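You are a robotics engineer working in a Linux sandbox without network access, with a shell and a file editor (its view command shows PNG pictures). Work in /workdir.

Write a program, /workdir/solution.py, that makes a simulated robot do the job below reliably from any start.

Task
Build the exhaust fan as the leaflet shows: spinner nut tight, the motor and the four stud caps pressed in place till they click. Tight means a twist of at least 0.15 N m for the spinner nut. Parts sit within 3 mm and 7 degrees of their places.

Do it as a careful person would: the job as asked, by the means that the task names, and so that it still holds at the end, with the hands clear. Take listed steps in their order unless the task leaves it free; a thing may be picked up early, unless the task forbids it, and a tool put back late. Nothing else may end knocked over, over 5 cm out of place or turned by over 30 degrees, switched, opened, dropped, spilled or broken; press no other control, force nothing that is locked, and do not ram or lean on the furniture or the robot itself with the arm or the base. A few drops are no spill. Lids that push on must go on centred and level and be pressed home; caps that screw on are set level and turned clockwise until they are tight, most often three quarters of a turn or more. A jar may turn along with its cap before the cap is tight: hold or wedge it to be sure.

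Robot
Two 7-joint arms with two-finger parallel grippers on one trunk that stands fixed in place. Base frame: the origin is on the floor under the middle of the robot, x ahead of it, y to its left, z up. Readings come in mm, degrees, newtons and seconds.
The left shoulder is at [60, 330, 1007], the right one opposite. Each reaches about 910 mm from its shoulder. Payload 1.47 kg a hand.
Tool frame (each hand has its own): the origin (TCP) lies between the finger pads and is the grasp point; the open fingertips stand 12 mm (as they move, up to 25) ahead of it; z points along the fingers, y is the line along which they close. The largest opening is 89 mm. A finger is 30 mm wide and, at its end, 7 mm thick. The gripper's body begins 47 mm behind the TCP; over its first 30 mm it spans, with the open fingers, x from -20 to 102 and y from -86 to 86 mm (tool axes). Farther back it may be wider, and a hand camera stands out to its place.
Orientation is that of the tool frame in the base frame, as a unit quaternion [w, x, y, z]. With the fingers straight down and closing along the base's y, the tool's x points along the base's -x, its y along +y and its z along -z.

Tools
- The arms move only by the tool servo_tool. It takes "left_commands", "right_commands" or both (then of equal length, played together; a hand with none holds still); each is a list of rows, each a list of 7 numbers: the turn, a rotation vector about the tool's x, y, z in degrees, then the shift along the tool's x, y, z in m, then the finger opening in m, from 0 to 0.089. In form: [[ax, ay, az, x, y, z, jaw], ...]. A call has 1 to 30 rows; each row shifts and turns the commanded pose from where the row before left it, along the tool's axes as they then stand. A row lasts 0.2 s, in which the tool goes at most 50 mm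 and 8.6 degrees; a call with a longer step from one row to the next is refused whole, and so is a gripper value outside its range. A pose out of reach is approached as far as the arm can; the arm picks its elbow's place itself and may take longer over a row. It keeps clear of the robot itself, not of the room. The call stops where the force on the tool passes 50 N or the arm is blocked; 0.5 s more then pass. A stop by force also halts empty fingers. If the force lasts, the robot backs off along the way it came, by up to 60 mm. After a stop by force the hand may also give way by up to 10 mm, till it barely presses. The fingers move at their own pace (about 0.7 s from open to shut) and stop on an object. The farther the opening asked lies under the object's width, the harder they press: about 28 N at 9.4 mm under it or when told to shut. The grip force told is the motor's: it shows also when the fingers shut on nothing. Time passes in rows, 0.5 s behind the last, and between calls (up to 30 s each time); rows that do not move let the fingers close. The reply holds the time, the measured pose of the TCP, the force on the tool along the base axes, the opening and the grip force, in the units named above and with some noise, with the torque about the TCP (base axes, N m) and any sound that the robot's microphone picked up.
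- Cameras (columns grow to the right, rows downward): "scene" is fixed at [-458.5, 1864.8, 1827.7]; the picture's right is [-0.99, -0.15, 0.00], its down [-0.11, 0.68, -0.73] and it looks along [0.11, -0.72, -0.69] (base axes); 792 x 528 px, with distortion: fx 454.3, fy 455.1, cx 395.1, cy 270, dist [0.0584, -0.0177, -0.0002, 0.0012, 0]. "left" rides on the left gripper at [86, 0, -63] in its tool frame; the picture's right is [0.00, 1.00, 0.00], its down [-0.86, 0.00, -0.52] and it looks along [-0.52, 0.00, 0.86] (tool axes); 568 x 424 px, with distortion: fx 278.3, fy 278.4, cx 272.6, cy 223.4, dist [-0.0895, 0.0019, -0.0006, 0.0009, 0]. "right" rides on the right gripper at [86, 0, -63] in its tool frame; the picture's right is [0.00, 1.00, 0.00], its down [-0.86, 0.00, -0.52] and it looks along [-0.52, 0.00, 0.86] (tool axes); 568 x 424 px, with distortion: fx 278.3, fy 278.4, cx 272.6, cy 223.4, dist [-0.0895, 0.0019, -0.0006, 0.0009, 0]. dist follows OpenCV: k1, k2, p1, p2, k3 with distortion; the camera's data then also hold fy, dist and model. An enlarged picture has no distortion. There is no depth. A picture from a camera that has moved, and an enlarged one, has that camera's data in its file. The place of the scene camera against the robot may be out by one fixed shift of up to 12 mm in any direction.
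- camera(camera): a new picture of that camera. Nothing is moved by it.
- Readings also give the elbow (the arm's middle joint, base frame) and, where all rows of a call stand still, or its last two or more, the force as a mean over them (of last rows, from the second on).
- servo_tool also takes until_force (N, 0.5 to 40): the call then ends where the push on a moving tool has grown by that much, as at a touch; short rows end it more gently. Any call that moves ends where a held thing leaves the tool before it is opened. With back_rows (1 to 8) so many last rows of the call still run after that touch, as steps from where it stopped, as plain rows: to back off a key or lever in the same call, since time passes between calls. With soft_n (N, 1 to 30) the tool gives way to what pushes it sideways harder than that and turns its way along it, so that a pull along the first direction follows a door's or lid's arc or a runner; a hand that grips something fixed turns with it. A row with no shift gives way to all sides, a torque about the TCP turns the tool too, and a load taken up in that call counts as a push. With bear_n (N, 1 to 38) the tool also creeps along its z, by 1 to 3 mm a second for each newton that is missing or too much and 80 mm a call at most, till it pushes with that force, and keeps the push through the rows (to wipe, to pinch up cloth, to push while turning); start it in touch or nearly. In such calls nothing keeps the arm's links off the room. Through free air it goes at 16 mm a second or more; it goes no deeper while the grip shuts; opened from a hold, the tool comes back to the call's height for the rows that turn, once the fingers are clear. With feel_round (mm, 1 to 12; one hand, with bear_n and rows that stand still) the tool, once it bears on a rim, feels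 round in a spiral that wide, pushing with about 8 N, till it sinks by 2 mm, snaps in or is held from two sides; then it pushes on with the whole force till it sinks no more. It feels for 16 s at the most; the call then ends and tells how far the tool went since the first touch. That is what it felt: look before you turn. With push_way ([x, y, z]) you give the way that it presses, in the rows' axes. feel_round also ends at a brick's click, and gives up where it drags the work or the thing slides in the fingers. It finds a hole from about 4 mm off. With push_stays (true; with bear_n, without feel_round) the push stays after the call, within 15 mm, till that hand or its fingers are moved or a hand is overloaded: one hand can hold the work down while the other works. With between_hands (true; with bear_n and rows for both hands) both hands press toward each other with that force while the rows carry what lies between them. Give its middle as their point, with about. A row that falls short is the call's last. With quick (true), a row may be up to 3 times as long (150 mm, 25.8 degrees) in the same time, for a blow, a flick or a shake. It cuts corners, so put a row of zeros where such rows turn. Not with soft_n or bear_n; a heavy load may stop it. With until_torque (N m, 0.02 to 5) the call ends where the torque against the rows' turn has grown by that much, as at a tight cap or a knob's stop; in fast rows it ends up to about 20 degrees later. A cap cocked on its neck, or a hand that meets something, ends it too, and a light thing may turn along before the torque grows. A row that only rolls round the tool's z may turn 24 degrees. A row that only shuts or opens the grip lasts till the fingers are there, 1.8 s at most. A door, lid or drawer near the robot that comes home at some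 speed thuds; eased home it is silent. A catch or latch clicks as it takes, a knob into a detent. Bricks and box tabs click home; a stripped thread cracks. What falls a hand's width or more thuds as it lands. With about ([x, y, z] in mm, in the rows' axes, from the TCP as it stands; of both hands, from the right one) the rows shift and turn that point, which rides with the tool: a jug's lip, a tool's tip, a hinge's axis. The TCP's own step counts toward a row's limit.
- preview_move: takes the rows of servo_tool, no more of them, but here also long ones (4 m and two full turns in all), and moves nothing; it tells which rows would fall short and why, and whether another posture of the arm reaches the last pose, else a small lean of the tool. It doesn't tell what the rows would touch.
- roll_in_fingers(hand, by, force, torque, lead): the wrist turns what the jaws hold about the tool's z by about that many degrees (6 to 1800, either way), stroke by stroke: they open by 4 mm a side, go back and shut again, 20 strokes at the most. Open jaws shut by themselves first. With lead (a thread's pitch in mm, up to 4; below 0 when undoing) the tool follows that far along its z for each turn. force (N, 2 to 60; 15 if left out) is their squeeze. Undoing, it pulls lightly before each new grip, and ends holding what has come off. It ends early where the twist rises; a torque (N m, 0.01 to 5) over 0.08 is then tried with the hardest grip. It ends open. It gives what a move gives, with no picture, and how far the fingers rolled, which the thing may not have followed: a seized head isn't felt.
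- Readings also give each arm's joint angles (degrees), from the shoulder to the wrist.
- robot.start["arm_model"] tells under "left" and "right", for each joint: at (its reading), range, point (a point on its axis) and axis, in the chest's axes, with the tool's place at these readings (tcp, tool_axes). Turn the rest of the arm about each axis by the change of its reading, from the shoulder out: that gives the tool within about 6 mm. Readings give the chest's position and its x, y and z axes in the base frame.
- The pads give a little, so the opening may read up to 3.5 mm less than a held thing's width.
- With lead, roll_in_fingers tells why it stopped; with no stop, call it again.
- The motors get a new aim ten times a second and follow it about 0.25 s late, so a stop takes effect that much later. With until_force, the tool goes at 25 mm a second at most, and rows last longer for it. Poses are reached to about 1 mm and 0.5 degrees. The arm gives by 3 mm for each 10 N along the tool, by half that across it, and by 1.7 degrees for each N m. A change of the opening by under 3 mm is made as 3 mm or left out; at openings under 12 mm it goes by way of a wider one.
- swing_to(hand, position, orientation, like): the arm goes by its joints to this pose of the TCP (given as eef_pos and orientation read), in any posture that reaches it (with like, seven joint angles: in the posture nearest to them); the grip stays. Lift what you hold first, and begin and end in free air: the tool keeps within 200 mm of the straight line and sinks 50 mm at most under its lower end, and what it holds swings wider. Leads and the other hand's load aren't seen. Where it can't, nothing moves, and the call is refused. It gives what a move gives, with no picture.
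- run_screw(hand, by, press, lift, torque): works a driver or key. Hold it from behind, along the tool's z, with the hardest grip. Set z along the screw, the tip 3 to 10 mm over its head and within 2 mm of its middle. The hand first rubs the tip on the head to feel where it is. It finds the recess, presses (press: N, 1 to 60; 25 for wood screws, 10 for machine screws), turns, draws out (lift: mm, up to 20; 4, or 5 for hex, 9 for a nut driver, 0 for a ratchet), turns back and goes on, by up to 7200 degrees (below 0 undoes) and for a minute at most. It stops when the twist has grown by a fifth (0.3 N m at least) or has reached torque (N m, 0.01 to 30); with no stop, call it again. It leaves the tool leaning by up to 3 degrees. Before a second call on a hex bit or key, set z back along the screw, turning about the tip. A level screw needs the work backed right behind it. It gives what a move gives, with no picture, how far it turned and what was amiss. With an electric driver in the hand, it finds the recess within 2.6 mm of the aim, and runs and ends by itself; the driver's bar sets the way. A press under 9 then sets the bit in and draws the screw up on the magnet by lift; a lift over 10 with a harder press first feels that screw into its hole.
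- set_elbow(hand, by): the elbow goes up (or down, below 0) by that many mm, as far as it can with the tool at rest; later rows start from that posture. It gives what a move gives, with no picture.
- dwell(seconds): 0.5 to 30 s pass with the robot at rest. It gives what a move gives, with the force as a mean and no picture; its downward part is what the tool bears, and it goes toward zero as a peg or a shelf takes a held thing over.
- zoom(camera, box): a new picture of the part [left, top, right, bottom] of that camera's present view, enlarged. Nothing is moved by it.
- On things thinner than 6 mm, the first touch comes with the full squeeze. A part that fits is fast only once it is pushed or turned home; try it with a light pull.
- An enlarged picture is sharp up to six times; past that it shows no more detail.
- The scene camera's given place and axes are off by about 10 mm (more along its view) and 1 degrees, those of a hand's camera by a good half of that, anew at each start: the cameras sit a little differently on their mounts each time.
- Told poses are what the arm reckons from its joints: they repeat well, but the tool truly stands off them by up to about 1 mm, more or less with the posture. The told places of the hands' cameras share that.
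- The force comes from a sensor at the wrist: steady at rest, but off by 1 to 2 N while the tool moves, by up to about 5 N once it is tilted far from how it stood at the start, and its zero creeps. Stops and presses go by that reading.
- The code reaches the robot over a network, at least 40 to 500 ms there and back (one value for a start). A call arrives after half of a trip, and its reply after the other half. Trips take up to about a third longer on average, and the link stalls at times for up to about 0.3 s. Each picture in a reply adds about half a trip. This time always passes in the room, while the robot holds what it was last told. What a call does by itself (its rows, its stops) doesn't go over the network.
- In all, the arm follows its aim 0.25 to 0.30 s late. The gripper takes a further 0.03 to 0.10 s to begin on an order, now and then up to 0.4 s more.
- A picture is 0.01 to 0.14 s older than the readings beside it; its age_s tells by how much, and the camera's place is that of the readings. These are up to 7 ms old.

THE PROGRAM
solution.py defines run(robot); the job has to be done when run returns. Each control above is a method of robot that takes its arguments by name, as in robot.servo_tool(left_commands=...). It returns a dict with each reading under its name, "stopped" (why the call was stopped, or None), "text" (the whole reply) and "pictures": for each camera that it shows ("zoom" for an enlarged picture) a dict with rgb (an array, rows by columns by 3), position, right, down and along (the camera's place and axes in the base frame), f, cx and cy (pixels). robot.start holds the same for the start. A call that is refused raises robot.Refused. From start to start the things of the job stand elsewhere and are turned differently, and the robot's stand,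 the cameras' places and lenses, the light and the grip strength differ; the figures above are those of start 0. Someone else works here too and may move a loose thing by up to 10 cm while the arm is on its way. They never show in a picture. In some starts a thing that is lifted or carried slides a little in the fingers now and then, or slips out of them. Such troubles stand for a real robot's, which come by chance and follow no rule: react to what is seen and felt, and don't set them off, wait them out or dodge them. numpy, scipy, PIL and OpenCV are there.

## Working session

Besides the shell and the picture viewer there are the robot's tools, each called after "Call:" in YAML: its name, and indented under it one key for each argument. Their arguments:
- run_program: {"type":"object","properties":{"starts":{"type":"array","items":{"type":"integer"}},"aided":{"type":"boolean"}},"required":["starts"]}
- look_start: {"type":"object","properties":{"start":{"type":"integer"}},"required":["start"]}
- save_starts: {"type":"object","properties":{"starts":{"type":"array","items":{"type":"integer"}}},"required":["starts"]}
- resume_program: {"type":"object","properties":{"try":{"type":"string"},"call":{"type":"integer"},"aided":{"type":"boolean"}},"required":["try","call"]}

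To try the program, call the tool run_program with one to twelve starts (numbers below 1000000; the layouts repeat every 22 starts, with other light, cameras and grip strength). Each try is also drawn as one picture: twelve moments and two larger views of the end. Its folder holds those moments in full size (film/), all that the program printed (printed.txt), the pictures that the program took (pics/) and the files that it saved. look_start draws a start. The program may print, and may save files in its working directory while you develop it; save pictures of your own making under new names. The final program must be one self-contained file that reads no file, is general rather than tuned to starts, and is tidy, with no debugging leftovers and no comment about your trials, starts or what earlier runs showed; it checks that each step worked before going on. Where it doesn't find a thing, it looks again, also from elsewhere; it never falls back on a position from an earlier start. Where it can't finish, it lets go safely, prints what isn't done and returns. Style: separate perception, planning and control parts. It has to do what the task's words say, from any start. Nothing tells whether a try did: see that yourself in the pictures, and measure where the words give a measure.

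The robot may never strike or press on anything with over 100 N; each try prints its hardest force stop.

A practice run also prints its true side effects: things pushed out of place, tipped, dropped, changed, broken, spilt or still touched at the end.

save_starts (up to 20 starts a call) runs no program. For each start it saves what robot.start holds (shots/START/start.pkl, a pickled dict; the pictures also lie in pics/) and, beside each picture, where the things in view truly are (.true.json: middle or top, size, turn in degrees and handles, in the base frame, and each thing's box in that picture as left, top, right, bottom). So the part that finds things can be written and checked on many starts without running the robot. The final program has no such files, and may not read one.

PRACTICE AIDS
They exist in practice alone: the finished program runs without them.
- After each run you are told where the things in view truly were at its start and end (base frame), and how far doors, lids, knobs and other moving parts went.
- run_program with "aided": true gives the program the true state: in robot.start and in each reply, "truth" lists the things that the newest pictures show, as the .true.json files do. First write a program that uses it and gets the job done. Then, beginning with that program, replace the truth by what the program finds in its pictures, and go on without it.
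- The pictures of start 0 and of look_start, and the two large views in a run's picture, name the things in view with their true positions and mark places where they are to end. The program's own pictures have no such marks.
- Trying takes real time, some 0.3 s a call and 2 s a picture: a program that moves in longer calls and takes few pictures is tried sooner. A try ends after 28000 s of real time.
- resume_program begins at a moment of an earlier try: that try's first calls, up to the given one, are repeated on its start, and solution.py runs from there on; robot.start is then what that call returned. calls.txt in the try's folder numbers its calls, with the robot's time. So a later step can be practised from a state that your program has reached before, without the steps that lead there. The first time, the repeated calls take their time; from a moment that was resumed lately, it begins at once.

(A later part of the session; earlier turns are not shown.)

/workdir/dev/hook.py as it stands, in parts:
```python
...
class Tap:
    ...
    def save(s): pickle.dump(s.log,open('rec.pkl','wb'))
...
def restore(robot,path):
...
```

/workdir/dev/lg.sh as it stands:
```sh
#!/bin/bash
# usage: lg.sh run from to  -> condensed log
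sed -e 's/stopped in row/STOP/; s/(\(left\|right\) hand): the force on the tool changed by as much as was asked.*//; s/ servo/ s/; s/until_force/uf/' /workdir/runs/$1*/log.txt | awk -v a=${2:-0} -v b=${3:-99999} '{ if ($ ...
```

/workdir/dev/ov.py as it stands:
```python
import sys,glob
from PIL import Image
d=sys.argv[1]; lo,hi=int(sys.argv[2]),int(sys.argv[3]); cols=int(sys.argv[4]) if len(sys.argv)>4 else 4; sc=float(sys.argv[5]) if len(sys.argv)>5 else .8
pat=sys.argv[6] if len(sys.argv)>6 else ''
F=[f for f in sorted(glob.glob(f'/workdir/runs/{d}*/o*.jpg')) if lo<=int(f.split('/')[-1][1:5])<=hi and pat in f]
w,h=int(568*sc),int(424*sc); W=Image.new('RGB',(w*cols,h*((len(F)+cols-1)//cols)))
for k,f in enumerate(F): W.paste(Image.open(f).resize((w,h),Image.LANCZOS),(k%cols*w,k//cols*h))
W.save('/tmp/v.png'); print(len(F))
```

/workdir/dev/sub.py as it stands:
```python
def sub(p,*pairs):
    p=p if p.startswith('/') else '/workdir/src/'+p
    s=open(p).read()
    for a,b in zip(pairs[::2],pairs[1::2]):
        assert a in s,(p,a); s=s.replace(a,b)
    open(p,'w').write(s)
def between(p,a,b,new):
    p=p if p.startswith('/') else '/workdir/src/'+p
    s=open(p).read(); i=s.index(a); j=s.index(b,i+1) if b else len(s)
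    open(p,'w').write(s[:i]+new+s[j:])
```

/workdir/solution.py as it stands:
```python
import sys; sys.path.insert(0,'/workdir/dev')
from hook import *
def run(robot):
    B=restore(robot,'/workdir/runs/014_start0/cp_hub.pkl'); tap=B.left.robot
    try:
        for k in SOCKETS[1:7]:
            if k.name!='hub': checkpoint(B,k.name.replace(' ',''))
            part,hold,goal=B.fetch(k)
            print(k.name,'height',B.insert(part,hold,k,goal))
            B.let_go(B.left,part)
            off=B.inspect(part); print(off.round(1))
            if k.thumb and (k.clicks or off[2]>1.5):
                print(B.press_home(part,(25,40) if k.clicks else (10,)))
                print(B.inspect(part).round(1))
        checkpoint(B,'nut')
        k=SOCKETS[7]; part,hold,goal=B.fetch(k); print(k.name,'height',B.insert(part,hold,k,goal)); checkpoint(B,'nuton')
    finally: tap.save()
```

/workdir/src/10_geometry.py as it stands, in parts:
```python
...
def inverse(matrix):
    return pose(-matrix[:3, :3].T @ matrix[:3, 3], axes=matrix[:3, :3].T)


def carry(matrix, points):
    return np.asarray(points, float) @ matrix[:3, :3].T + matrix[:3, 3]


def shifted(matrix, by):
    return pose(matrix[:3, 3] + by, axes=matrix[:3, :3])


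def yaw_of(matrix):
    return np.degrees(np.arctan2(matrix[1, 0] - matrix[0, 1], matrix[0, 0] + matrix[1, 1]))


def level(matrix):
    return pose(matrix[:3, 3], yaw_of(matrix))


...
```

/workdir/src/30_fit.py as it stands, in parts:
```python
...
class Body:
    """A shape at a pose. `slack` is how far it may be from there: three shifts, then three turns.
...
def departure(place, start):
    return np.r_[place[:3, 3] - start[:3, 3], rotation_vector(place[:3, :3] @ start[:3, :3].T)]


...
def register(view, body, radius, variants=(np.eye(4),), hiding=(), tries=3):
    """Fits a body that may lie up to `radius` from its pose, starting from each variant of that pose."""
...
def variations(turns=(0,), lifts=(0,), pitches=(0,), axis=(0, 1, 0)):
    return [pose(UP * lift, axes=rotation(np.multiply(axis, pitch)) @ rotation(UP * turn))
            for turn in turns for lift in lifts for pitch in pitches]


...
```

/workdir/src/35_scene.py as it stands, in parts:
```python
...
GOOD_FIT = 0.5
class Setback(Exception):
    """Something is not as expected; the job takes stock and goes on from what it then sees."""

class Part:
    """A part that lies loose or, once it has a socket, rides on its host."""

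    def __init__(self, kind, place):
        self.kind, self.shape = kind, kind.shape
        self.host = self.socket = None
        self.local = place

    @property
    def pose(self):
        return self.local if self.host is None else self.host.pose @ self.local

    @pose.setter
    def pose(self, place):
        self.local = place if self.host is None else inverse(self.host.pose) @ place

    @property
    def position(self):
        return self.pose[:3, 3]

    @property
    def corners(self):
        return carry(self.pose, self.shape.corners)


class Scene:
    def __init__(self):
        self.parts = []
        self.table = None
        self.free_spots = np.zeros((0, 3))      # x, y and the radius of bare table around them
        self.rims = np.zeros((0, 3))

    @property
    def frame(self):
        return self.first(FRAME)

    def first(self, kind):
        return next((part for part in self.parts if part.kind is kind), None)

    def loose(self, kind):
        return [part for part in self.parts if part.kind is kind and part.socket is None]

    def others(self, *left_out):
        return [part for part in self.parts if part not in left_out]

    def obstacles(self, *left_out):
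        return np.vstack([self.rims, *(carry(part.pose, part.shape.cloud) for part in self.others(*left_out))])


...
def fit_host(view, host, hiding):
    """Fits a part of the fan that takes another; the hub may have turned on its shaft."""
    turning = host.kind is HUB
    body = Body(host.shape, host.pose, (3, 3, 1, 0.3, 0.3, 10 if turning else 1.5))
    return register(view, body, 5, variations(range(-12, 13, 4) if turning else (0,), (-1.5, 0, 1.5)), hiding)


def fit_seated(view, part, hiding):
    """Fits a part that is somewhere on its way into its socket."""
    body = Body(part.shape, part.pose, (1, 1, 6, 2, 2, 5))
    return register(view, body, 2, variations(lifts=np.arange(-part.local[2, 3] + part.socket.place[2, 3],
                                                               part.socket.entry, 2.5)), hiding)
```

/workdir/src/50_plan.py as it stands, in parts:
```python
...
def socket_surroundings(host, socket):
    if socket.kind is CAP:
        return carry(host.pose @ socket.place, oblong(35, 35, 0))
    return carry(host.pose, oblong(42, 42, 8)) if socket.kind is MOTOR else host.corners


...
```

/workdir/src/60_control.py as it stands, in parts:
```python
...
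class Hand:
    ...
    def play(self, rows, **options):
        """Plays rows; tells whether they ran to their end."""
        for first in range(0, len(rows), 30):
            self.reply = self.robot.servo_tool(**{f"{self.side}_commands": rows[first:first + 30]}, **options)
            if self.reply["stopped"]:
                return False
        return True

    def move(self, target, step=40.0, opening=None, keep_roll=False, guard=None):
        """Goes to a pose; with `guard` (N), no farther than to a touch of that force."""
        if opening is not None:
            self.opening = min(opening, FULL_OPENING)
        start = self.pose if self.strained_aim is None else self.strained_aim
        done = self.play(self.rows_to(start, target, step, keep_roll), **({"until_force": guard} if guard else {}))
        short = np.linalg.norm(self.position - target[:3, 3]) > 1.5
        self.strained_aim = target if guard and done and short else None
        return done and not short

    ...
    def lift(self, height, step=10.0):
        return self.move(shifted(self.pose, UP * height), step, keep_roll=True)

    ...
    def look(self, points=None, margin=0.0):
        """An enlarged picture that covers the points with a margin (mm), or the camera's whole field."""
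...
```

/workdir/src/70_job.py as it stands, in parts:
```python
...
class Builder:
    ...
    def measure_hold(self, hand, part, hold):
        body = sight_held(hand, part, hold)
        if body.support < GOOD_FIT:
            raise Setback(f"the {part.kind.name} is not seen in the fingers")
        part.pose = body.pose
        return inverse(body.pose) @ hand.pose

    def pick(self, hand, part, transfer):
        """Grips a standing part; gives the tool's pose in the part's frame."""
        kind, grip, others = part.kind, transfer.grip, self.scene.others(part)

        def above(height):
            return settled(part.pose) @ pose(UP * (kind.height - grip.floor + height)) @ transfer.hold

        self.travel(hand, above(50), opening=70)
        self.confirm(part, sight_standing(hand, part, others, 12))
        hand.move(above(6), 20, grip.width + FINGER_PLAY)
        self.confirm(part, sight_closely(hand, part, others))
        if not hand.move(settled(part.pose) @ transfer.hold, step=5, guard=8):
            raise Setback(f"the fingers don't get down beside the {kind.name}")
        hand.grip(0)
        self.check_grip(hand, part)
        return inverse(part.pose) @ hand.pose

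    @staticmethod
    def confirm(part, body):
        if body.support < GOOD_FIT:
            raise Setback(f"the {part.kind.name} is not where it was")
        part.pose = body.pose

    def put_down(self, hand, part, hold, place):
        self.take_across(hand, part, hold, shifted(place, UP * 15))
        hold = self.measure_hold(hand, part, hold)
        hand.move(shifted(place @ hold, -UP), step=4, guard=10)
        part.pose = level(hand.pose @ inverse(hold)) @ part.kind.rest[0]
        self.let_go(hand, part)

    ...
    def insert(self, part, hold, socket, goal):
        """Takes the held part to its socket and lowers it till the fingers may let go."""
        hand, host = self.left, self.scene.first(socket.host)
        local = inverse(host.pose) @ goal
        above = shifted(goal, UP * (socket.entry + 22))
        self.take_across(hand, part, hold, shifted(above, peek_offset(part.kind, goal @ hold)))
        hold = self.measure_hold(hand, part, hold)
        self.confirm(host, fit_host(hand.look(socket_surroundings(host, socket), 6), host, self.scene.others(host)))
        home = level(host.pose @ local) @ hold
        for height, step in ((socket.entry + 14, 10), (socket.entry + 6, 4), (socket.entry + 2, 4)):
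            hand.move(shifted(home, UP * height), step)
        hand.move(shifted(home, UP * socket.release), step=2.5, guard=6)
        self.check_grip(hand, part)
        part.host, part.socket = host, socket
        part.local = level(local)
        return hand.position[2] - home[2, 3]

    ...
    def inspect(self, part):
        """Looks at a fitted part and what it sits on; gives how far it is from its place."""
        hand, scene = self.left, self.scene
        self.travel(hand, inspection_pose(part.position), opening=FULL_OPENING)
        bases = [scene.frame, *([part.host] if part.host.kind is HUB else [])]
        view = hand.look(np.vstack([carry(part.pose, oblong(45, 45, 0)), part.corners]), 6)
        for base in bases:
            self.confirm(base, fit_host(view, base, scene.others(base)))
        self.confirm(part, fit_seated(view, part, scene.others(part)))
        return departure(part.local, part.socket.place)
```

```bash
cd /workdir; dev/lg.sh 015 109 200 all | cut -c1-170; python3 dev/ov.py 015 125 200 5 .6
```

```text
 109  192.0 l s 1  [702.8, 104.2, 850.8] h-19.5 t0.3 F [0.2, -0.1, 0.2] M [0.02, 0.03, 0.0] g 88.7 
CHECKPOINT vane1 109
 110  193.3 l s 1  [702.4, 104.7, 861.8] h-19.6 t0.3 F [0.2, 0.0, -0.4] M [0.0, 0.04, 0.01] g 88.7 
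 111  196.2 l s10  [604.7, -59.9, 862.3] h260.9 t0.1 F [0.5, -0.1, 0.1] M [0.01, 0.08, 0.0] g 70.0 
 112  197.5 l s 2  [604.5, -58.8, 837.3] h261.1 t0.2 F [0.0, 0.0, -0.2] M [0.0, 0.0, 0.0] g 70.0 
       SEE standing vane 0.95 [600.34, -66.68, 743.93] yaw -99.1 lean 2.1 d [-1.4, 0.6, -0.1, 1.7, 1.3, -0.1]
 114  199.9 l s 3  [603.1, -58.6, 792.9] h261.1 t0.1 F [-0.2, 0.0, 0.1] M [-0.01, -0.02, 0.0] g 22.8 
       SEE closely vane 0.91 [600.26, -66.64, 743.78] yaw -99.1 lean 2.5 d [-0.1, 0.0, -0.2, 0.3, 0.2, -0.0]
 116  202.0 l s 3 {'uf': 8} [602.0, -58.6, 779.1] h261.1 t0.0 F [0.0, -0.3, 0.2] M [0.04, 0.02, 0.01] g 22.8 
 117  203.5 l s 1  [602.9, -58.3, 779.4] h260.6 t0.1 F [0.3, 0.0, 0.3] M [-0.01, 0.03, 0.0] g 10.9 
 118  206.1 l s 8  [602.3, -58.9, 856.0] h260.6 t0.1 F [0.0, -0.1, -0.1] M [0.02, 0.01, 0.01] g 10.9 
 119  208.5 l s 7  [662.4, 93.7, 857.3] h-87.7 t2.4 F [0.1, 0.1, 0.1] M [-0.02, 0.02, 0.0] g 10.9 
 120  209.9 l s 2  [663.4, 94.0, 841.5] h-88.2 t2.3 F [0.1, -0.3, -0.2] M [0.04, 0.03, 0.0] g 10.9 
       SEE held vane 0.84 [663.37, 84.8, 806.51] yaw -87.7 lean 0.3 d [-0.2, 0.4, 0.1, 0.1, -0.3, 0.2]
       SEE fit_host hub 0.79 [700.63, 105.64, 768.55] yaw -87.6 lean 0.2 d [0.1, 0.2, 0.3, 0.1, -0.1, 0.1]
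 123  214.1 l s 4  [701.2, 94.7, 834.1] h-88.2 t2.3 F [-0.1, -0.2, 0.3] M [0.03, 0.0, 0.01] g 10.9 
 124  215.7 l s 3  [701.4, 95.2, 825.9] h-88.2 t2.6 F [0.2, -0.3, -0.1] M [0.04, 0.04, 0.01] g 10.9 
 125  216.9 l s 2  [701.4, 94.8, 820.9] h-87.6 t2.8 F [0.1, 0.0, 0.0] M [0.0, 0.03, 0.01] g 10.9 
 126  218.4 l s 3 {'uf': 6} [701.5, 94.8, 816.4] h-88.2 t2.1 F [-0.4, 0.2, 2.2] M [0.04, 0.07, 0.02] g 10.4 
 127  219.6 l s 1  [701.3, 94.8, 816.4] h-88.2 t2.1 F [0.2, -0.1, 0.9] M [0.01, 0.06, 0.02] g 10.4 
 128  220.9 l s 1  [701.5, 94.8, 816.4] h-88.2 t1.9 F [0.2, -0.1, 0.4] M [0.02, 0.04, 0.01] g 22.8 
 129  222.3 l s 2  [701.1, 95.1, 836.5] h-88.2 t1.9 F [-0.2, 0.2, 0.0] M [-0.03, -0.02, 0.02] g 22.8 
 130  223.7 l s 2  [700.7, 94.5, 862.6] h-88.2 t2.0 F [-0.2, 0.0, 0.3] M [0.01, -0.01, 0.01] g 22.8 
 131  226.4 l s 9  [704.8, 83.2, 861.8] h-20.8 t0.2 F [-0.1, -0.1, -0.1] M [0.03, -0.01, 0.01] g 88.4 
 132  227.5 l s 1  [704.4, 84.9, 854.8] h-21.0 t0.3 F [0.0, -0.2, 0.4] M [0.03, 0.0, 0.01] g 88.4 
       SEE fit_host frame 0.80 [700.55, 105.53, 740.01] yaw -87.1 lean 0.2 d [0.1, -0.2, 0.1, 0.2, -0.0, -0.0]
       SEE fit_host hub 0.73 [700.65, 105.63, 768.89] yaw -88.4 lean 0.5 d [-0.1, 0.3, 0.2, 0.1, -0.0, -0.8]
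       SEE fit_seated vane 0.75 [700.72, 85.3, 772.37] yaw -87.7 lean 2.6 d [-0.5, -0.3, -0.4, 2.1, 0.3, 0.7]
 134  230.8 l s 1  [704.3, 84.7, 854.9] h-21.0 t0.3 F [0.2, 0.1, 0.3] M [-0.01, 0.04, 0.0] g 88.4 
CHECKPOINT vane2 134
 135  233.6 l s 1  [703.7, 84.9, 869.2] h-21.0 t0.3 F [0.2, -0.1, 0.1] M [0.02, 0.04, 0.01] g 88.4 
 136  236.2 l s 8  [660.8, 355.4, 958.7] h-0.1 t20.0 F [-0.2, -0.3, -0.4] M [0.04, -0.04, 0.02] g 88.4 
 137  239.7 r s13  [586.0, -157.3, 837.3] h81.2 t0.3 F [0.2, 0.1, 0.8] M [-0.01, 0.04, 0.0] g 70.4 
       SEE standing vane 0.91 [586.87, -166.71, 744.2] yaw -99.1 lean 2.7 d [1.1, -0.4, 0.2, 2.3, 1.5, -0.1]
 139  242.0 r s 3  [587.2, -158.8, 793.2] h81.0 t0.3 F [0.4, -0.3, 0.3] M [0.04, 0.05, -0.01] g 22.4 
       SEE closely vane 0.93 [586.46, -166.94, 744.3] yaw -99.1 lean 2.8 d [-0.4, -0.2, 0.1, 0.0, 0.2, -0.1]
 141  244.6 r s 5 {'uf': 8} [586.5, -157.7, 772.2] h80.5 t0.1 F [0.3, 0.0, 0.5] M [0.01, 0.04, -0.01] g 21.9 
 142  245.9 r s 1  [586.6, -157.4, 772.3] h80.5 t0.1 F [0.6, 0.0, 0.5] M [0.0, 0.07, -0.01] g 10.9 
 143  247.8 r s 5  [586.3, -157.7, 814.9] h80.5 t0.1 F [0.2, -0.2, 0.1] M [0.02, 0.02, 0.0] g 10.9 
 144  250.6 r s 9  [535.3, 57.3, 814.7] h89.9 t3.1 F [0.3, -0.4, 0.5] M [0.06, 0.02, -0.01] g 10.9 
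 145  252.2 r s 4  [535.7, 57.2, 782.3] h89.4 t2.5 F [0.1, 0.0, 0.6] M [0.0, 0.01, -0.01] g 10.9 
       SEE held vane 0.69 [537.61, 46.43, 754.15] yaw -89.1 lean 2.4 d [-0.6, -0.3, -0.1, -1.1, -2.3, 1.2]
 147  254.8 r s 4 {'uf': 10} [537.4, 57.6, 767.9] h88.8 t1.1 F [0.6, 0.0, 1.9] M [-0.02, 0.02, 0.0] g 10.9 
 148  256.1 r s 1  [537.0, 57.5, 766.7] h88.8 t1.1 F [0.1, -0.1, 0.6] M [0.01, 0.01, 0.0] g 22.8 
 149  257.7 r s 3  [536.7, 57.3, 798.1] h88.8 t1.1 F [0.3, -0.2, 0.0] M [0.02, 0.03, -0.02] g 22.8 
 150  259.5 r s 3  [537.8, 57.2, 870.4] h88.8 t1.0 F [0.1, 0.0, 0.3] M [0.0, 0.01, -0.01] g 22.8 
 151  263.2 r s14  [657.9, -356.9, 960.0] h0.1 t19.8 F [0.1, -0.3, 0.3] M [0.04, 0.02, 0.0] g 22.8 
 152  267.5 l s16  [567.3, 37.2, 869.1] h-87.9 t21.4 F [0.2, -0.3, 0.1] M [0.02, 0.01, 0.01] g 69.5 
 153  268.8 l s 2  [569.1, 37.2, 832.6] h-87.5 t20.9 F [0.6, -0.7, 0.6] M [0.05, 0.04, 0.01] g 69.5 
       SEE standing vane 0.95 [535.69, 48.95, 742.41] yaw -91.5 lean 21.2 d [-3.1, 2.1, -0.3, -0.0, 0.1, -1.9]
 155  271.2 l s 3  [552.3, 47.3, 790.3] h-90.0 t21.2 F [0.2, -0.4, 0.5] M [0.03, 0.0, 0.0] g 22.4 
       SEE closely vane 0.85 [536.1, 48.68, 742.37] yaw -91.6 lean 21.3 d [0.4, -0.3, -0.0, 0.1, 0.1, -0.0]
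 157  273.4 l s 3 {'uf': 8} [548.2, 49.4, 777.9] h-89.4 t21.7 F [0.5, -0.4, 0.5] M [0.04, 0.03, 0.0] g 22.4 
 158  274.8 l s 1  [548.0, 49.3, 777.9] h-89.4 t21.7 F [0.6, -0.4, 0.6] M [0.02, 0.06, 0.01] g 10.4 
 159  277.3 l s 8  [547.7, 50.2, 855.7] h-89.4 t21.8 F [0.1, -0.6, 0.4] M [0.04, -0.01, 0.0] g 10.4 
 160  280.6 l s12  [724.2, 135.9, 857.1] h-16.3 t0.2 F [0.2, 0.1, 0.3] M [-0.03, 0.05, 0.02] g 10.4 
 161  282.1 l s 2  [721.8, 138.7, 842.9] h-16.4 t0.3 F [0.3, -0.2, 0.3] M [0.03, 0.05, 0.0] g 10.4 
       SEE held vane 0.79 [730.01, 137.57, 806.98] yaw -16.6 lean 1.1 d [0.1, -0.4, 0.2, 0.7, -0.3, 0.1]
       SEE fit_host hub 0.66 [700.69, 105.81, 769.33] yaw -88.3 lean 0.6 d [0.0, 0.2, 0.4, 0.1, 0.0, 0.1]
 164  286.9 l s 4  [713.0, 101.1, 836.3] h-16.3 t1.1 F [0.2, -0.1, 0.2] M [0.01, 0.04, 0.02] g 10.4 
 165  288.4 l s 3  [711.4, 101.9, 826.8] h-15.8 t1.2 F [0.2, -0.1, 0.1] M [0.02, 0.04, 0.01] g 10.4 
 166  289.7 l s 1  [711.1, 102.0, 822.6] h-16.3 t0.9 F [0.4, -0.3, -0.1] M [0.05, 0.07, 0.01] g 10.4 
 167  291.2 l s 3 {'uf': 6} [711.8, 102.1, 816.7] h-16.3 t0.9 F [0.0, -0.3, 0.2] M [0.05, 0.03, 0.01] g 10.4 
 168  292.5 l s 1  [712.0, 102.1, 817.0] h-16.3 t1.2 F [0.2, -0.2, 0.2] M [0.04, 0.04, 0.01] g 22.8 
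 169  293.9 l s 2  [712.0, 102.0, 837.2] h-16.3 t1.2 F [0.1, -0.2, 0.1] M [0.03, 0.03, 0.01] g 22.8 
 170  295.2 l s 2  [712.1, 102.3, 861.9] h-16.3 t1.2 F [0.3, -0.2, 0.0] M [0.04, 0.06, 0.03] g 22.8 
 171  296.6 l s 2  [714.7, 100.9, 862.8] h-19.1 t5.2 F [0.1, -0.1, -0.1] M [0.0, 0.03, 0.01] g 88.4 
 172  297.9 l s 1  [715.6, 100.6, 855.7] h-19.0 t5.1 F [-0.2, 0.0, -0.1] M [0.0, -0.01, 0.01] g 88.4 
       SEE fit_host frame 0.84 [700.72, 105.55, 740.04] yaw -87.1 lean 0.1 d [0.2, 0.0, 0.0, -0.1, -0.0, 0.0]
       SEE fit_host hub 0.69 [700.86, 105.71, 769.48] yaw -86.5 lean 0.6 d [0.0, -0.2, 0.1, 0.1, 0.0, 1.8]
       SEE fit_seated vane 0.90 [720.05, 100.43, 777.63] yaw -14.9 lean 5.6 d [-0.2, -0.2, 4.3, 0.4, 5.3, -0.4]
 174  301.2 l s 1  [715.7, 100.3, 862.5] h-19.0 t5.2 F [0.1, -0.1, -0.3] M [0.03, 0.02, 0.01] g 88.4 
 175  302.6 l s 2  [724.4, 98.0, 863.6] h-14.9 t0.5 F [0.1, -0.1, -0.1] M [0.0, 0.03, 0.01] g 0.0 
 176  303.9 l s 2  [724.4, 98.0, 833.2] h-14.9 t0.4 F [0.4, 0.1, 0.3] M [-0.01, 0.06, 0.02] g 0.0 
 177  305.2 l s 2 {'uf': 5} [725.2, 98.2, 825.4] h-14.9 t0.2 F [0.1, -0.1, -0.1] M [0.02, 0.02, 0.01] g 0.0 
 178  308.6 l s10 {'uf': 10} [722.4, 99.2, 815.3] h-14.9 t0.9 F [0.0, 0.1, 0.6] M [0.04, 0.04, 0.01] g 0.0 STOP 10 
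 179  310.3 l s 4  [721.9, 98.2, 854.6] h-14.9 t1.4 F [0.3, 0.0, -0.3] M [0.01, 0.07, 0.02] g 0.0 
 180  311.4 l s 1  [722.3, 98.7, 862.9] h-14.9 t1.4 F [0.1, -0.3, 0.1] M [0.06, 0.03, 0.0] g 0.0 
 181  312.9 l s 2  [715.8, 101.3, 863.2] h-19.3 t5.1 F [0.1, -0.1, -0.2] M [0.01, 0.02, 0.01] g 88.7 
 182  314.1 l s 1  [715.6, 100.6, 860.9] h-19.1 t4.9 F [-0.1, -0.3, 0.6] M [0.05, 0.01, 0.03] g 88.7 
       SEE fit_host frame 0.85 [700.63, 105.54, 740.14] yaw -87.1 lean 0.1 d [-0.1, -0.0, 0.1, -0.1, 0.0, 0.0]
       SEE fit_host hub 0.69 [700.75, 105.6, 769.74] yaw -87.6 lean 0.7 d [-0.0, -0.1, 0.2, 0.1, 0.0, -1.2]
       SEE fit_seated vane 0.95 [719.32, 100.58, 773.12] yaw -15.3 lean 5.4 d [-0.5, 0.6, -4.8, 1.4, -0.8, 0.7]
 184  317.2 l s 1  [715.9, 100.4, 860.2] h-19.2 t4.9 F [0.2, -0.1, -0.1] M [0.01, 0.05, 0.01] g 88.7 
CHECKPOINT vane3 184
 185  319.1 l s 1  [715.3, 100.6, 869.9] h-19.2 t4.9 F [0.2, -0.2, -0.3] M [0.03, 0.05, 0.01] g 88.7 
 186  321.6 l s 7  [660.3, 355.0, 961.1] h0.2 t20.1 F [-0.2, 0.1, -0.9] M [0.0, -0.05, -0.01] g 88.7 
 187  325.2 r s13  [664.7, -67.4, 836.8] h80.6 t0.2 F [-0.1, 0.0, 0.3] M [0.01, 0.0, 0.0] g 70.0 
       SEE standing vane 0.86 [663.42, -78.17, 743.91] yaw -99.0 lean 2.9 d [0.7, -0.9, -0.1, 2.4, 1.7, -0.0]
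 189  327.6 r s 3  [664.1, -68.7, 794.1] h81.1 t0.1 F [0.3, 0.0, 0.6] M [-0.01, 0.05, -0.01] g 22.8 
       SEE closely vane 0.93 [663.24, -78.51, 744.01] yaw -99.1 lean 3.0 d [-0.2, -0.3, 0.1, -0.1, 0.1, -0.1]
 191  330.2 r s 5 {'uf': 8} [663.9, -69.9, 771.0] h80.6 t0.4 F [0.3, -0.1, 0.4] M [0.0, 0.04, -0.01] g 22.8 
18
```

View /tmp/v.png

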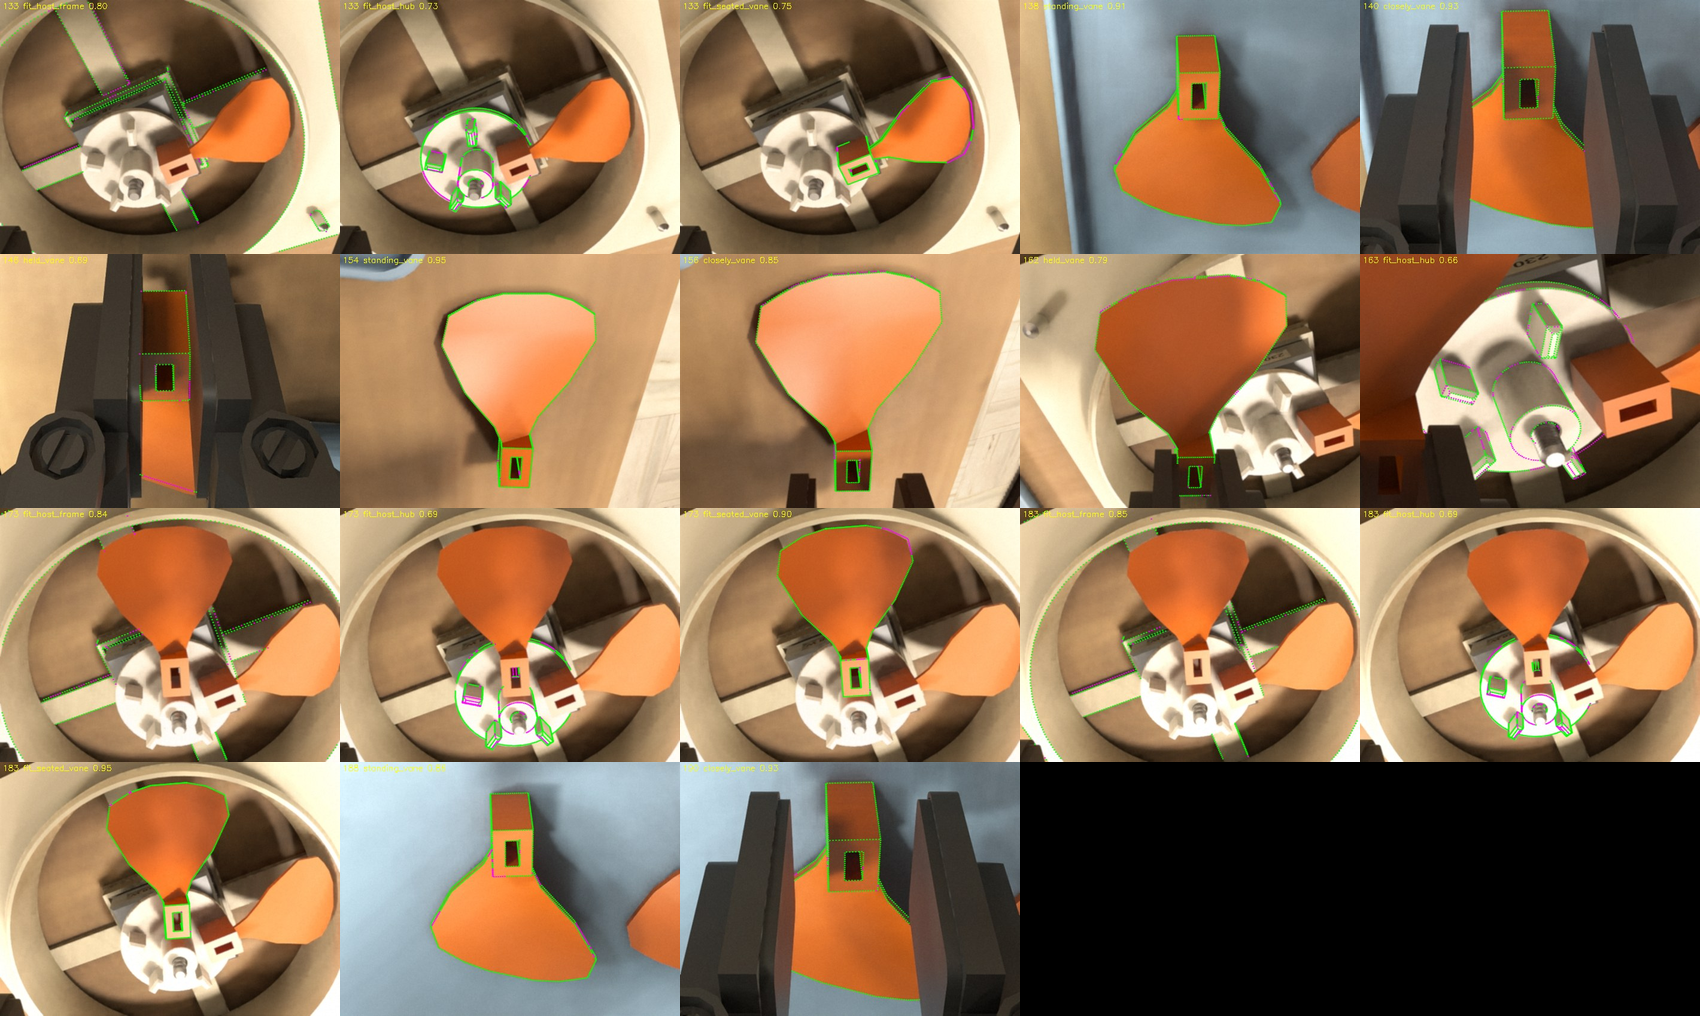

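```bash
cd /workdir; python3 - <<'E'
import sys; sys.path.insert(0,'/workdir/dev')
from sub import *
sub('60_control.py','''        short = np.linalg.norm(self.position - target[:3, 3]) > 1.5
''','''        short = np.linalg.norm(self.position - target[:3, 3]) > 2.5
''')
between('35_scene.py','class Part:','class Scene','''class Part:
    """A part that lies loose or, once it has a socket, rides on its host; `local` is its pose there."""

    def __init__(self, kind, place):
        self.kind, self.shape = kind, kind.shape
        self.host = self.socket = None
        self.local = place

    @property
    def pose(self):
        return self.local if self.host is None else self.host.pose @ self.local

    @property
    def position(self):
        return self.pose[:3, 3]

    @property
    def corners(self):
        return carry(self.pose, self.shape.corners)


''')
sub('35_scene.py','''    def others(self''','''    def note(self, part, body):
        """Takes over where a part was seen. The fan moves as a whole, and only the hub turns in it."""
        if body.support < GOOD_FIT:
            raise Setback(f"the {part.kind.name} is not seen where it should be")
        if part.host is None and part.kind is not FRAME:
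            part.local = body.pose
            return
        if part.kind in (FRAME, HUB):
            part.local = part.local @ pose(yaw=yaw_of(body.pose) - yaw_of(part.pose))
        self.frame.local = shifted(self.frame.local, (body.pose[:3, 3] - part.position) * [1, 1, 0])

    def others(self''','''    body = Body(host.shape, host.pose, (3, 3, 1, 0.3, 0.3, 10 if turning else 1.5))''','''    body = Body(host.shape, host.pose, (3, 3, 0.7, 0.3, 0.3, 10 if turning else 1.5))''',
'''    return register(view, body, 2, variations(lifts=np.arange(-part.local[2, 3] + part.socket.place[2, 3],
                                                               part.socket.entry, 2.5)), hiding)''',
'''    lifts, droops = np.arange(0, part.socket.entry, 2.5), (0, 5) if part.kind is VANE else (0,)
    return register(view, body, 2, variations(lifts=lifts, pitches=droops), hiding)''','(1, 1, 6, 2, 2, 5)','(1, 1, 6, 4, 4, 5)')
between('70_job.py','    @staticmethod','    def put_down','')
sub('70_job.py','self.confirm(host, fit_host(hand.look(socket_surroundings(host, socket), 6), host, self.scene.others(host)))\n        home = level(host.pose @ local) @ hold',
 'body = fit_host(hand.look(socket_surroundings(host, socket), 6), host, self.scene.others(host))\n        self.scene.note(host, body)\n        home = level(body.pose @ local) @ hold',
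 'self.confirm(','self.scene.note(','''        if body.support < GOOD_FIT:
            raise Setback(f"the {part.kind.name} is not seen in the fingers")
        part.pose = body.pose
''','''        self.scene.note(part, body)
''','part.pose = level(hand.pose','part.local = level(hand.pose',
'''        for base in bases:
            self.scene.note(base, fit_host(view, base, scene.others(base)))
        self.scene.note(part, fit_seated(view, part, scene.others(part)))
        return departure(part.local, part.socket.place)''','''        for base in bases:
            seen = fit_host(view, base, scene.others(base))
            scene.note(base, seen)
        body = fit_seated(view, part, scene.others(part))
        if body.support < GOOD_FIT:
            raise Setback(f"the {part.kind.name} is not seen in its place")
        return departure(body.pose, seen.pose @ inverse(base.pose) @ part.pose)''')
sub('/workdir/solution.py',"014_start0/cp_hub","015_start0/cp_vane3","SOCKETS[1:7]","SOCKETS[4:7]","k.name!='hub'","k.name!='vane 3'","    try:\n","""    for p in B.scene.parts:
        if p.socket: p.local=pose(p.socket.place[:3,3],yaw_of(p.local))
    B.scene.frame.local=level(B.scene.frame.local)
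    try:
""")
E
```

```text
(no output)
```

Call:
resume_program:
  try: "015_start0"
  call: 184

```text
start 0: the program ran to its end; ended at 583 s after 155 calls; force stops 0; side effects: ex spinner is still touched; picture: runs/016_start0/film.png
truly, at the start (base frame, mm): exhaust fan frame middle [702.0, 104.0, 762.0], turned -87.0 degrees; blade hub middle [772.0, -217.0, 755.0], turned -99.0 degrees; orange fan vane middle [598.0, -91.0, 753.0], turned -99.0 degrees; orange fan vane middle [582.0, -190.0, 753.0], turned -99.0 degrees; orange fan vane middle [659.0, -101.0, 753.0], turned -99.0 degrees; orange fan vane middle [643.0, -200.0, 753.0], turned -99.0 degrees; orange fan vane middle [720.0, -111.0, 753.0], turned -99.0 degrees; wire guard middle [723.0, 374.0, 776.0], turned -90.0 degrees; square motor middle [789.0, -112.0, 772.0], turned -99.0 degrees; spinner nut middle [705.0, -206.0, 753.0], turned -99.0 degrees; stud cap middle [591.0, 449.0, 751.0], turned -90.0 degrees; stud cap middle [591.0, 399.0, 751.0], turned -90.0 degrees; stud cap middle [591.0, 349.0, 751.0], turned -90.0 degrees; stud cap middle [591.0, 299.0, 751.0], turned -90.0 degrees; vane tray middle [689.0, -155.0, 747.0], turned -99.0 degrees; guard tray middle [691.0, 374.0, 746.0], turned -90.0 degrees
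truly, at the end (base frame, mm): exhaust fan frame middle [702.0, 104.0, 762.0], turned -87.0 degrees; blade hub middle [702.0, 104.0, 780.0], turned -93.0 degrees; orange fan vane middle [699.0, 61.0, 781.0], turned -93.0 degrees; orange fan vane middle [742.0, 89.0, 781.0], turned -21.0 degrees; orange fan vane middle [729.0, 138.0, 781.0], turned 51.0 degrees; orange fan vane middle [678.0, 141.0, 781.0], turned 123.0 degrees; orange fan vane middle [660.0, 93.0, 781.0], turned -165.0 degrees; wire guard middle [723.0, 374.0, 776.0], turned -90.0 degrees; square motor middle [702.0, 104.0, 772.0], turned -87.0 degrees; spinner nut middle [701.0, 105.0, 808.0], turned -63.0 degrees; stud cap middle [591.0, 449.0, 751.0], turned -90.0 degrees; stud cap middle [591.0, 399.0, 751.0], turned -90.0 degrees; stud cap middle [591.0, 349.0, 751.0], turned -90.0 degrees; vane tray middle [688.0, -155.0, 747.0], turned -99.0 degrees; guard tray middle [691.0, 374.0, 746.0], turned -90.0 degrees; exhaust fan leaflet middle [1032.0, 117.0, 873.0], turned -80.0 degrees
vane 3 height 7.760371669435358
[ 0.6 -0.3 -0.3 -0.9  3.9 -0.5]
CHECKPOINT vane4 224
vane 4 height 7.771942656174019
[ 0.3 -0.1  0.  -2.7  0.8  0.2]
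CHECKPOINT vane5 264
vane 5 height 7.861215434254177
[ 0.4 -0.8  0.2  0.8 -2.4  3.6]
CHECKPOINT nut 305
spinner nut height 7.668944639871029
CHECKPOINT nuton 339
```

```bash
cd /workdir; dev/lg.sh 016 184 400 | cut -c1-170; dev/lg.sh 016 330 400 all | cut -c1-170; python3 dev/ov.py 016 250 400 5 .6
```

```text
       SEE standing vane 0.91 [663.57, -78.07, 744.3] yaw -99.0 lean 2.9 d [0.8, -0.8, 0.3, 2.4, 1.7, -0.0]
       SEE closely vane 0.89 [663.2, -77.95, 744.31] yaw -99.1 lean 3.1 d [-0.4, 0.1, 0.0, 0.1, 0.2, -0.1]
       SEE held vane 0.80 [536.78, 47.9, 755.13] yaw -87.9 lean 3.3 d [-0.3, -0.0, -0.3, -2.0, -2.5, 2.0]
       SEE standing vane 0.94 [536.66, 47.66, 742.39] yaw -91.5 lean 21.3 d [-2.5, 1.2, -1.1, 0.0, 0.2, -1.5]
       SEE closely vane 0.84 [536.43, 47.69, 742.36] yaw -91.5 lean 21.3 d [-0.2, 0.0, -0.0, 0.1, 0.1, -0.0]
       SEE held vane 0.86 [680.19, 144.06, 808.23] yaw 56.0 lean 2.1 d [-0.1, 0.1, -0.1, -0.6, -2.0, -0.6]
       SEE fit_host hub 0.61 [700.43, 105.77, 769.31] yaw -88.1 lean 0.1 d [-0.2, 0.2, 0.2, 0.1, 0.1, -0.5]
       SEE fit_host frame 0.85 [700.54, 105.71, 740.11] yaw -87.1 lean 0.2 d [0.1, -0.1, -0.0, -0.2, 0.1, -0.0]
       SEE fit_host hub 0.58 [699.62, 105.89, 769.24] yaw -90.1 lean 0.1 d [-0.9, 0.2, 0.1, 0.1, 0.0, -2.0]
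       SEE fit_seated vane 0.87 [711.97, 121.71, 772.98] yaw 53.4 lean 4.0 d [0.6, -0.3, -0.2, -0.8, 3.9, -0.5]
CHECKPOINT vane4 224
       SEE standing vane 0.88 [647.12, -177.03, 744.14] yaw -98.9 lean 2.9 d [0.4, -0.7, 0.1, 2.4, 1.7, 0.1]
       SEE closely vane 0.90 [647.21, -176.79, 744.14] yaw -99.0 lean 3.1 d [0.1, 0.2, -0.0, 0.2, 0.1, -0.1]
       SEE held vane 0.74 [560.23, 23.8, 756.09] yaw -178.5 lean 2.3 d [0.2, -0.4, 0.7, -1.6, 1.6, 1.2]
       SEE standing vane 0.80 [558.52, 25.21, 742.49] yaw 178.9 lean 20.9 d [-2.5, 1.3, -0.4, -0.2, 0.2, -1.0]
       SEE closely vane 0.84 [558.23, 25.39, 742.52] yaw 178.7 lean 20.9 d [-0.3, 0.2, 0.0, 0.0, -0.0, -0.2]
       SEE held vane 0.81 [658.22, 100.56, 807.38] yaw 125.9 lean 1.0 d [0.4, 0.4, 0.4, 0.5, -0.8, 0.1]
       SEE fit_host hub 0.60 [700.61, 105.49, 769.45] yaw -90.2 lean 0.1 d [1.0, -0.4, 0.3, 0.0, 0.1, -0.1]
       SEE fit_host frame 0.92 [700.4, 105.55, 740.02] yaw -87.1 lean 0.1 d [-0.2, 0.1, -0.1, -0.1, 0.0, 0.0]
       SEE fit_host hub 0.61 [699.99, 105.45, 769.3] yaw -92.0 lean 0.1 d [-0.4, -0.1, 0.2, -0.0, 0.1, -1.8]
       SEE fit_seated vane 0.87 [689.15, 121.94, 773.32] yaw 124.2 lean 2.8 d [0.3, -0.1, 0.2, -2.7, 0.9, 0.2]
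CHECKPOINT vane5 264
       SEE standing vane 0.92 [724.52, -87.95, 744.37] yaw -98.9 lean 3.4 d [0.8, -0.7, 0.4, 2.7, 2.0, 0.1]
       SEE closely vane 0.91 [724.31, -87.62, 744.33] yaw -99.5 lean 4.1 d [-0.2, 0.3, -0.0, 0.6, 0.4, -0.6]
       SEE held vane 0.63 [559.46, 24.9, 754.09] yaw 179.8 lean 4.5 d [-0.4, 0.7, -0.8, -2.9, 3.4, -0.0]
       SEE standing vane 0.79 [558.3, 24.79, 742.78] yaw -179.8 lean 20.8 d [-1.8, 1.4, 1.1, -0.3, 0.2, 0.2]
       SEE closely vane 0.83 [558.46, 24.76, 742.63] yaw -179.9 lean 20.9 d [0.2, -0.0, -0.2, 0.1, -0.0, -0.1]
       SEE held vane 0.89 [670.11, 136.81, 808.21] yaw -163.6 lean 1.4 d [0.0, 0.1, 0.3, 1.1, 0.4, 0.1]
       SEE fit_host hub 0.63 [700.52, 105.73, 769.13] yaw -91.6 lean 0.1 d [0.5, 0.3, -0.0, -0.0, 0.1, 0.4]
       SEE fit_host frame 0.84 [700.22, 105.57, 739.96] yaw -87.1 lean 0.1 d [-0.3, -0.2, -0.2, -0.1, -0.1, 0.0]
       SEE fit_host hub 0.76 [700.28, 105.61, 768.95] yaw -96.6 lean 0.1 d [0.1, 0.0, -0.2, 0.1, -0.0, -5.0]
       SEE fit_seated vane 0.89 [681.08, 100.83, 773.15] yaw -165.0 lean 2.5 d [0.4, -0.8, 0.0, 0.9, -2.4, 3.6]
CHECKPOINT nut 305
       SEE standing nut 0.69 [705.1, -206.18, 743.9] yaw -99.4 lean 0.1 d [0.1, -0.2, -0.1, -0.0, 0.1, -0.4]
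       SEE closely nut 0.66 [704.94, -206.08, 743.96] yaw -99.3 lean 0.1 d [-0.2, 0.1, 0.1, -0.1, -0.0, 0.1]
       SEE held nut 0.68 [522.05, 0.27, 755.26] yaw -74.6 lean 0.0 d [-0.1, -0.2, -0.0, 0.1, -0.1, 0.1]
       SEE standing nut 0.73 [519.17, 3.33, 739.36] yaw -75.1 lean 0.1 d [-3.5, 2.6, -0.5, 0.0, 0.1, 0.0]
       SEE closely nut 0.70 [519.22, 3.46, 739.52] yaw -75.0 lean 0.3 d [0.0, 0.1, 0.2, -0.0, 0.2, 0.0]
       SEE held nut 0.65 [671.57, 117.33, 820.54] yaw -66.4 lean 0.1 d [-0.3, -0.5, -0.3, 0.2, -0.1, 0.1]
       SEE fit_host hub 0.73 [700.38, 105.61, 768.86] yaw -93.0 lean 0.1 d [0.1, -0.0, -0.3, 0.0, 0.1, 3.6]
CHECKPOINT nuton 339
 330  567.8 l s 1  [520.2, 1.6, 769.5] h-30.0 t0.1 F [0.2, -0.5, 0.4] M [0.05, 0.06, 0.0] g 26.9 
 331  571.3 l s 9  [519.9, 1.9, 851.7] h-30.0 t0.1 F [0.1, -0.5, -0.1] M [0.06, 0.04, -0.01] g 26.9 
 332  573.9 l s 8  [672.9, 115.9, 851.1] h-21.4 t0.2 F [0.2, -0.2, 0.1] M [0.02, 0.04, 0.0] g 26.9 
       SEE held nut 0.65 [671.57, 117.33, 820.54] yaw -66.4 lean 0.1 d [-0.3, -0.5, -0.3, 0.2, -0.1, 0.1]
       SEE fit_host hub 0.73 [700.38, 105.61, 768.86] yaw -93.0 lean 0.1 d [0.1, -0.0, -0.3, 0.0, 0.1, 3.6]
 335  577.7 l s 4  [701.7, 104.2, 844.3] h-17.9 t0.3 F [0.0, -0.5, -0.1] M [0.06, 0.01, 0.0] g 26.9 
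 336  579.3 l s 3  [701.6, 104.4, 837.1] h-17.9 t0.6 F [0.1, -0.5, -0.1] M [0.06, 0.03, 0.0] g 26.9 
 337  580.7 l s 2  [702.5, 104.1, 832.2] h-17.9 t0.3 F [0.0, -0.4, 0.2] M [0.06, 0.03, 0.0] g 26.9 
 338  582.0 l s 2 {'uf': 6} [700.8, 105.1, 828.9] h-18.5 t0.3 F [-0.1, -0.3, -0.3] M [0.02, 0.0, 0.01] g 26.9 
 339  583.1 l s 1  [700.8, 105.0, 828.7] h-18.5 t0.3 F [0.0, -0.3, -0.2] M [0.03, 0.02, 0.0] g 26.9 
CHECKPOINT nuton 339
22
```

View /tmp/v.png

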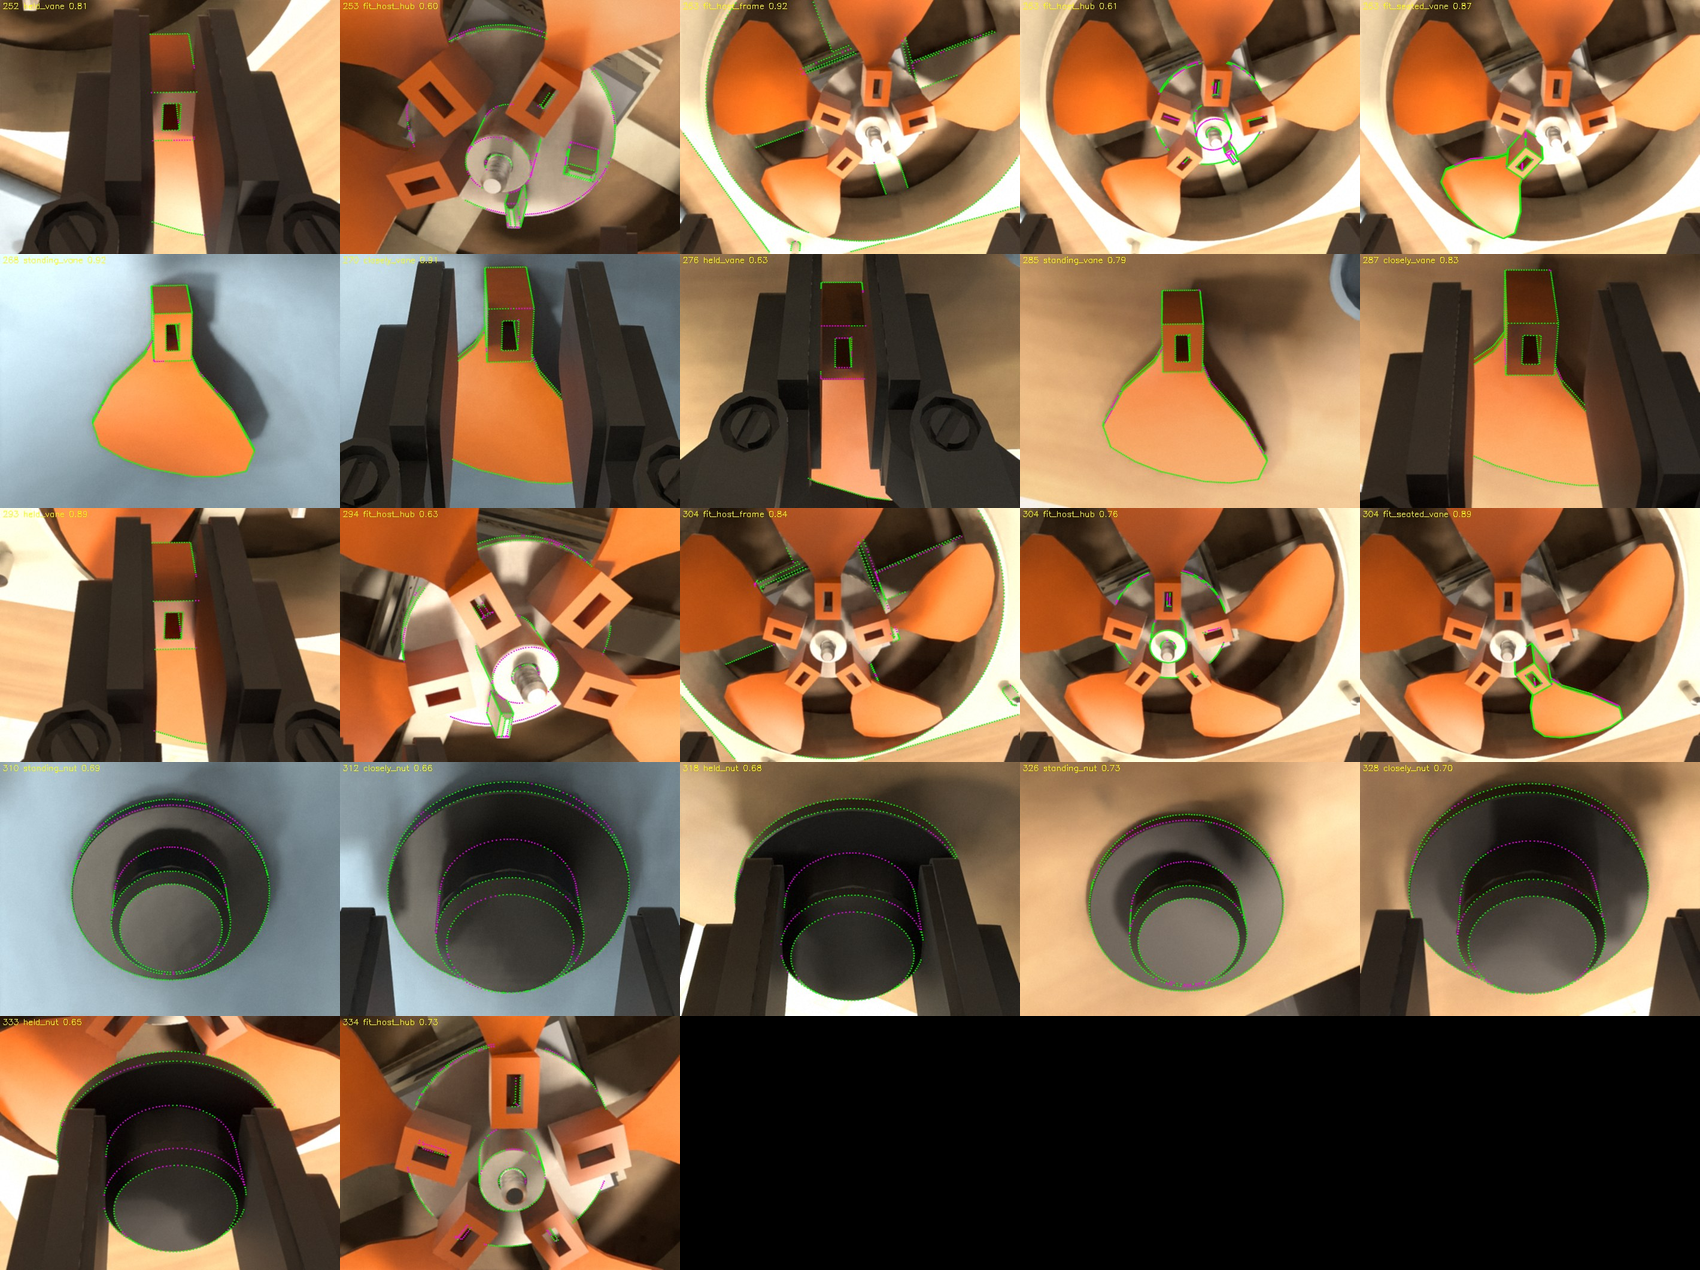

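```bash
cd /workdir; cat > solution.py <<'E'
import sys; sys.path.insert(0,'/workdir/dev')
from hook import *
def run(robot):
    B=restore(robot,'/workdir/runs/016_start0/cp_nuton.pkl'); tap=B.left.robot; h=B.left
    try:
        h.move(shifted(h.pose,-UP*12),step=1.5,guard=5); h.play([h.row()]*3)
        h.play([h.row()]*3,bear_n=3)
        for i in range(3):
            h.play([h.row(turn=(0,0,10))]*9,bear_n=4,until_torque=0.1)
            if h.reply['stopped'] or h.roll<-60: break
        h.play([h.row()]*3,bear_n=1)
        for i in range(3):
            h.reply=tap.roll_in_fingers(hand='left',by=720,force=20,torque=0.2,lead=1.0); print(h.reply['text'][-700:])
            if 'twist' in h.reply['text']: break
        h.opening=45; h.lift(30); n=B.scene.first(NUT); print(B.inspect(n).round(2))
    finally: tap.save()
E
```

```text
(no output)
```

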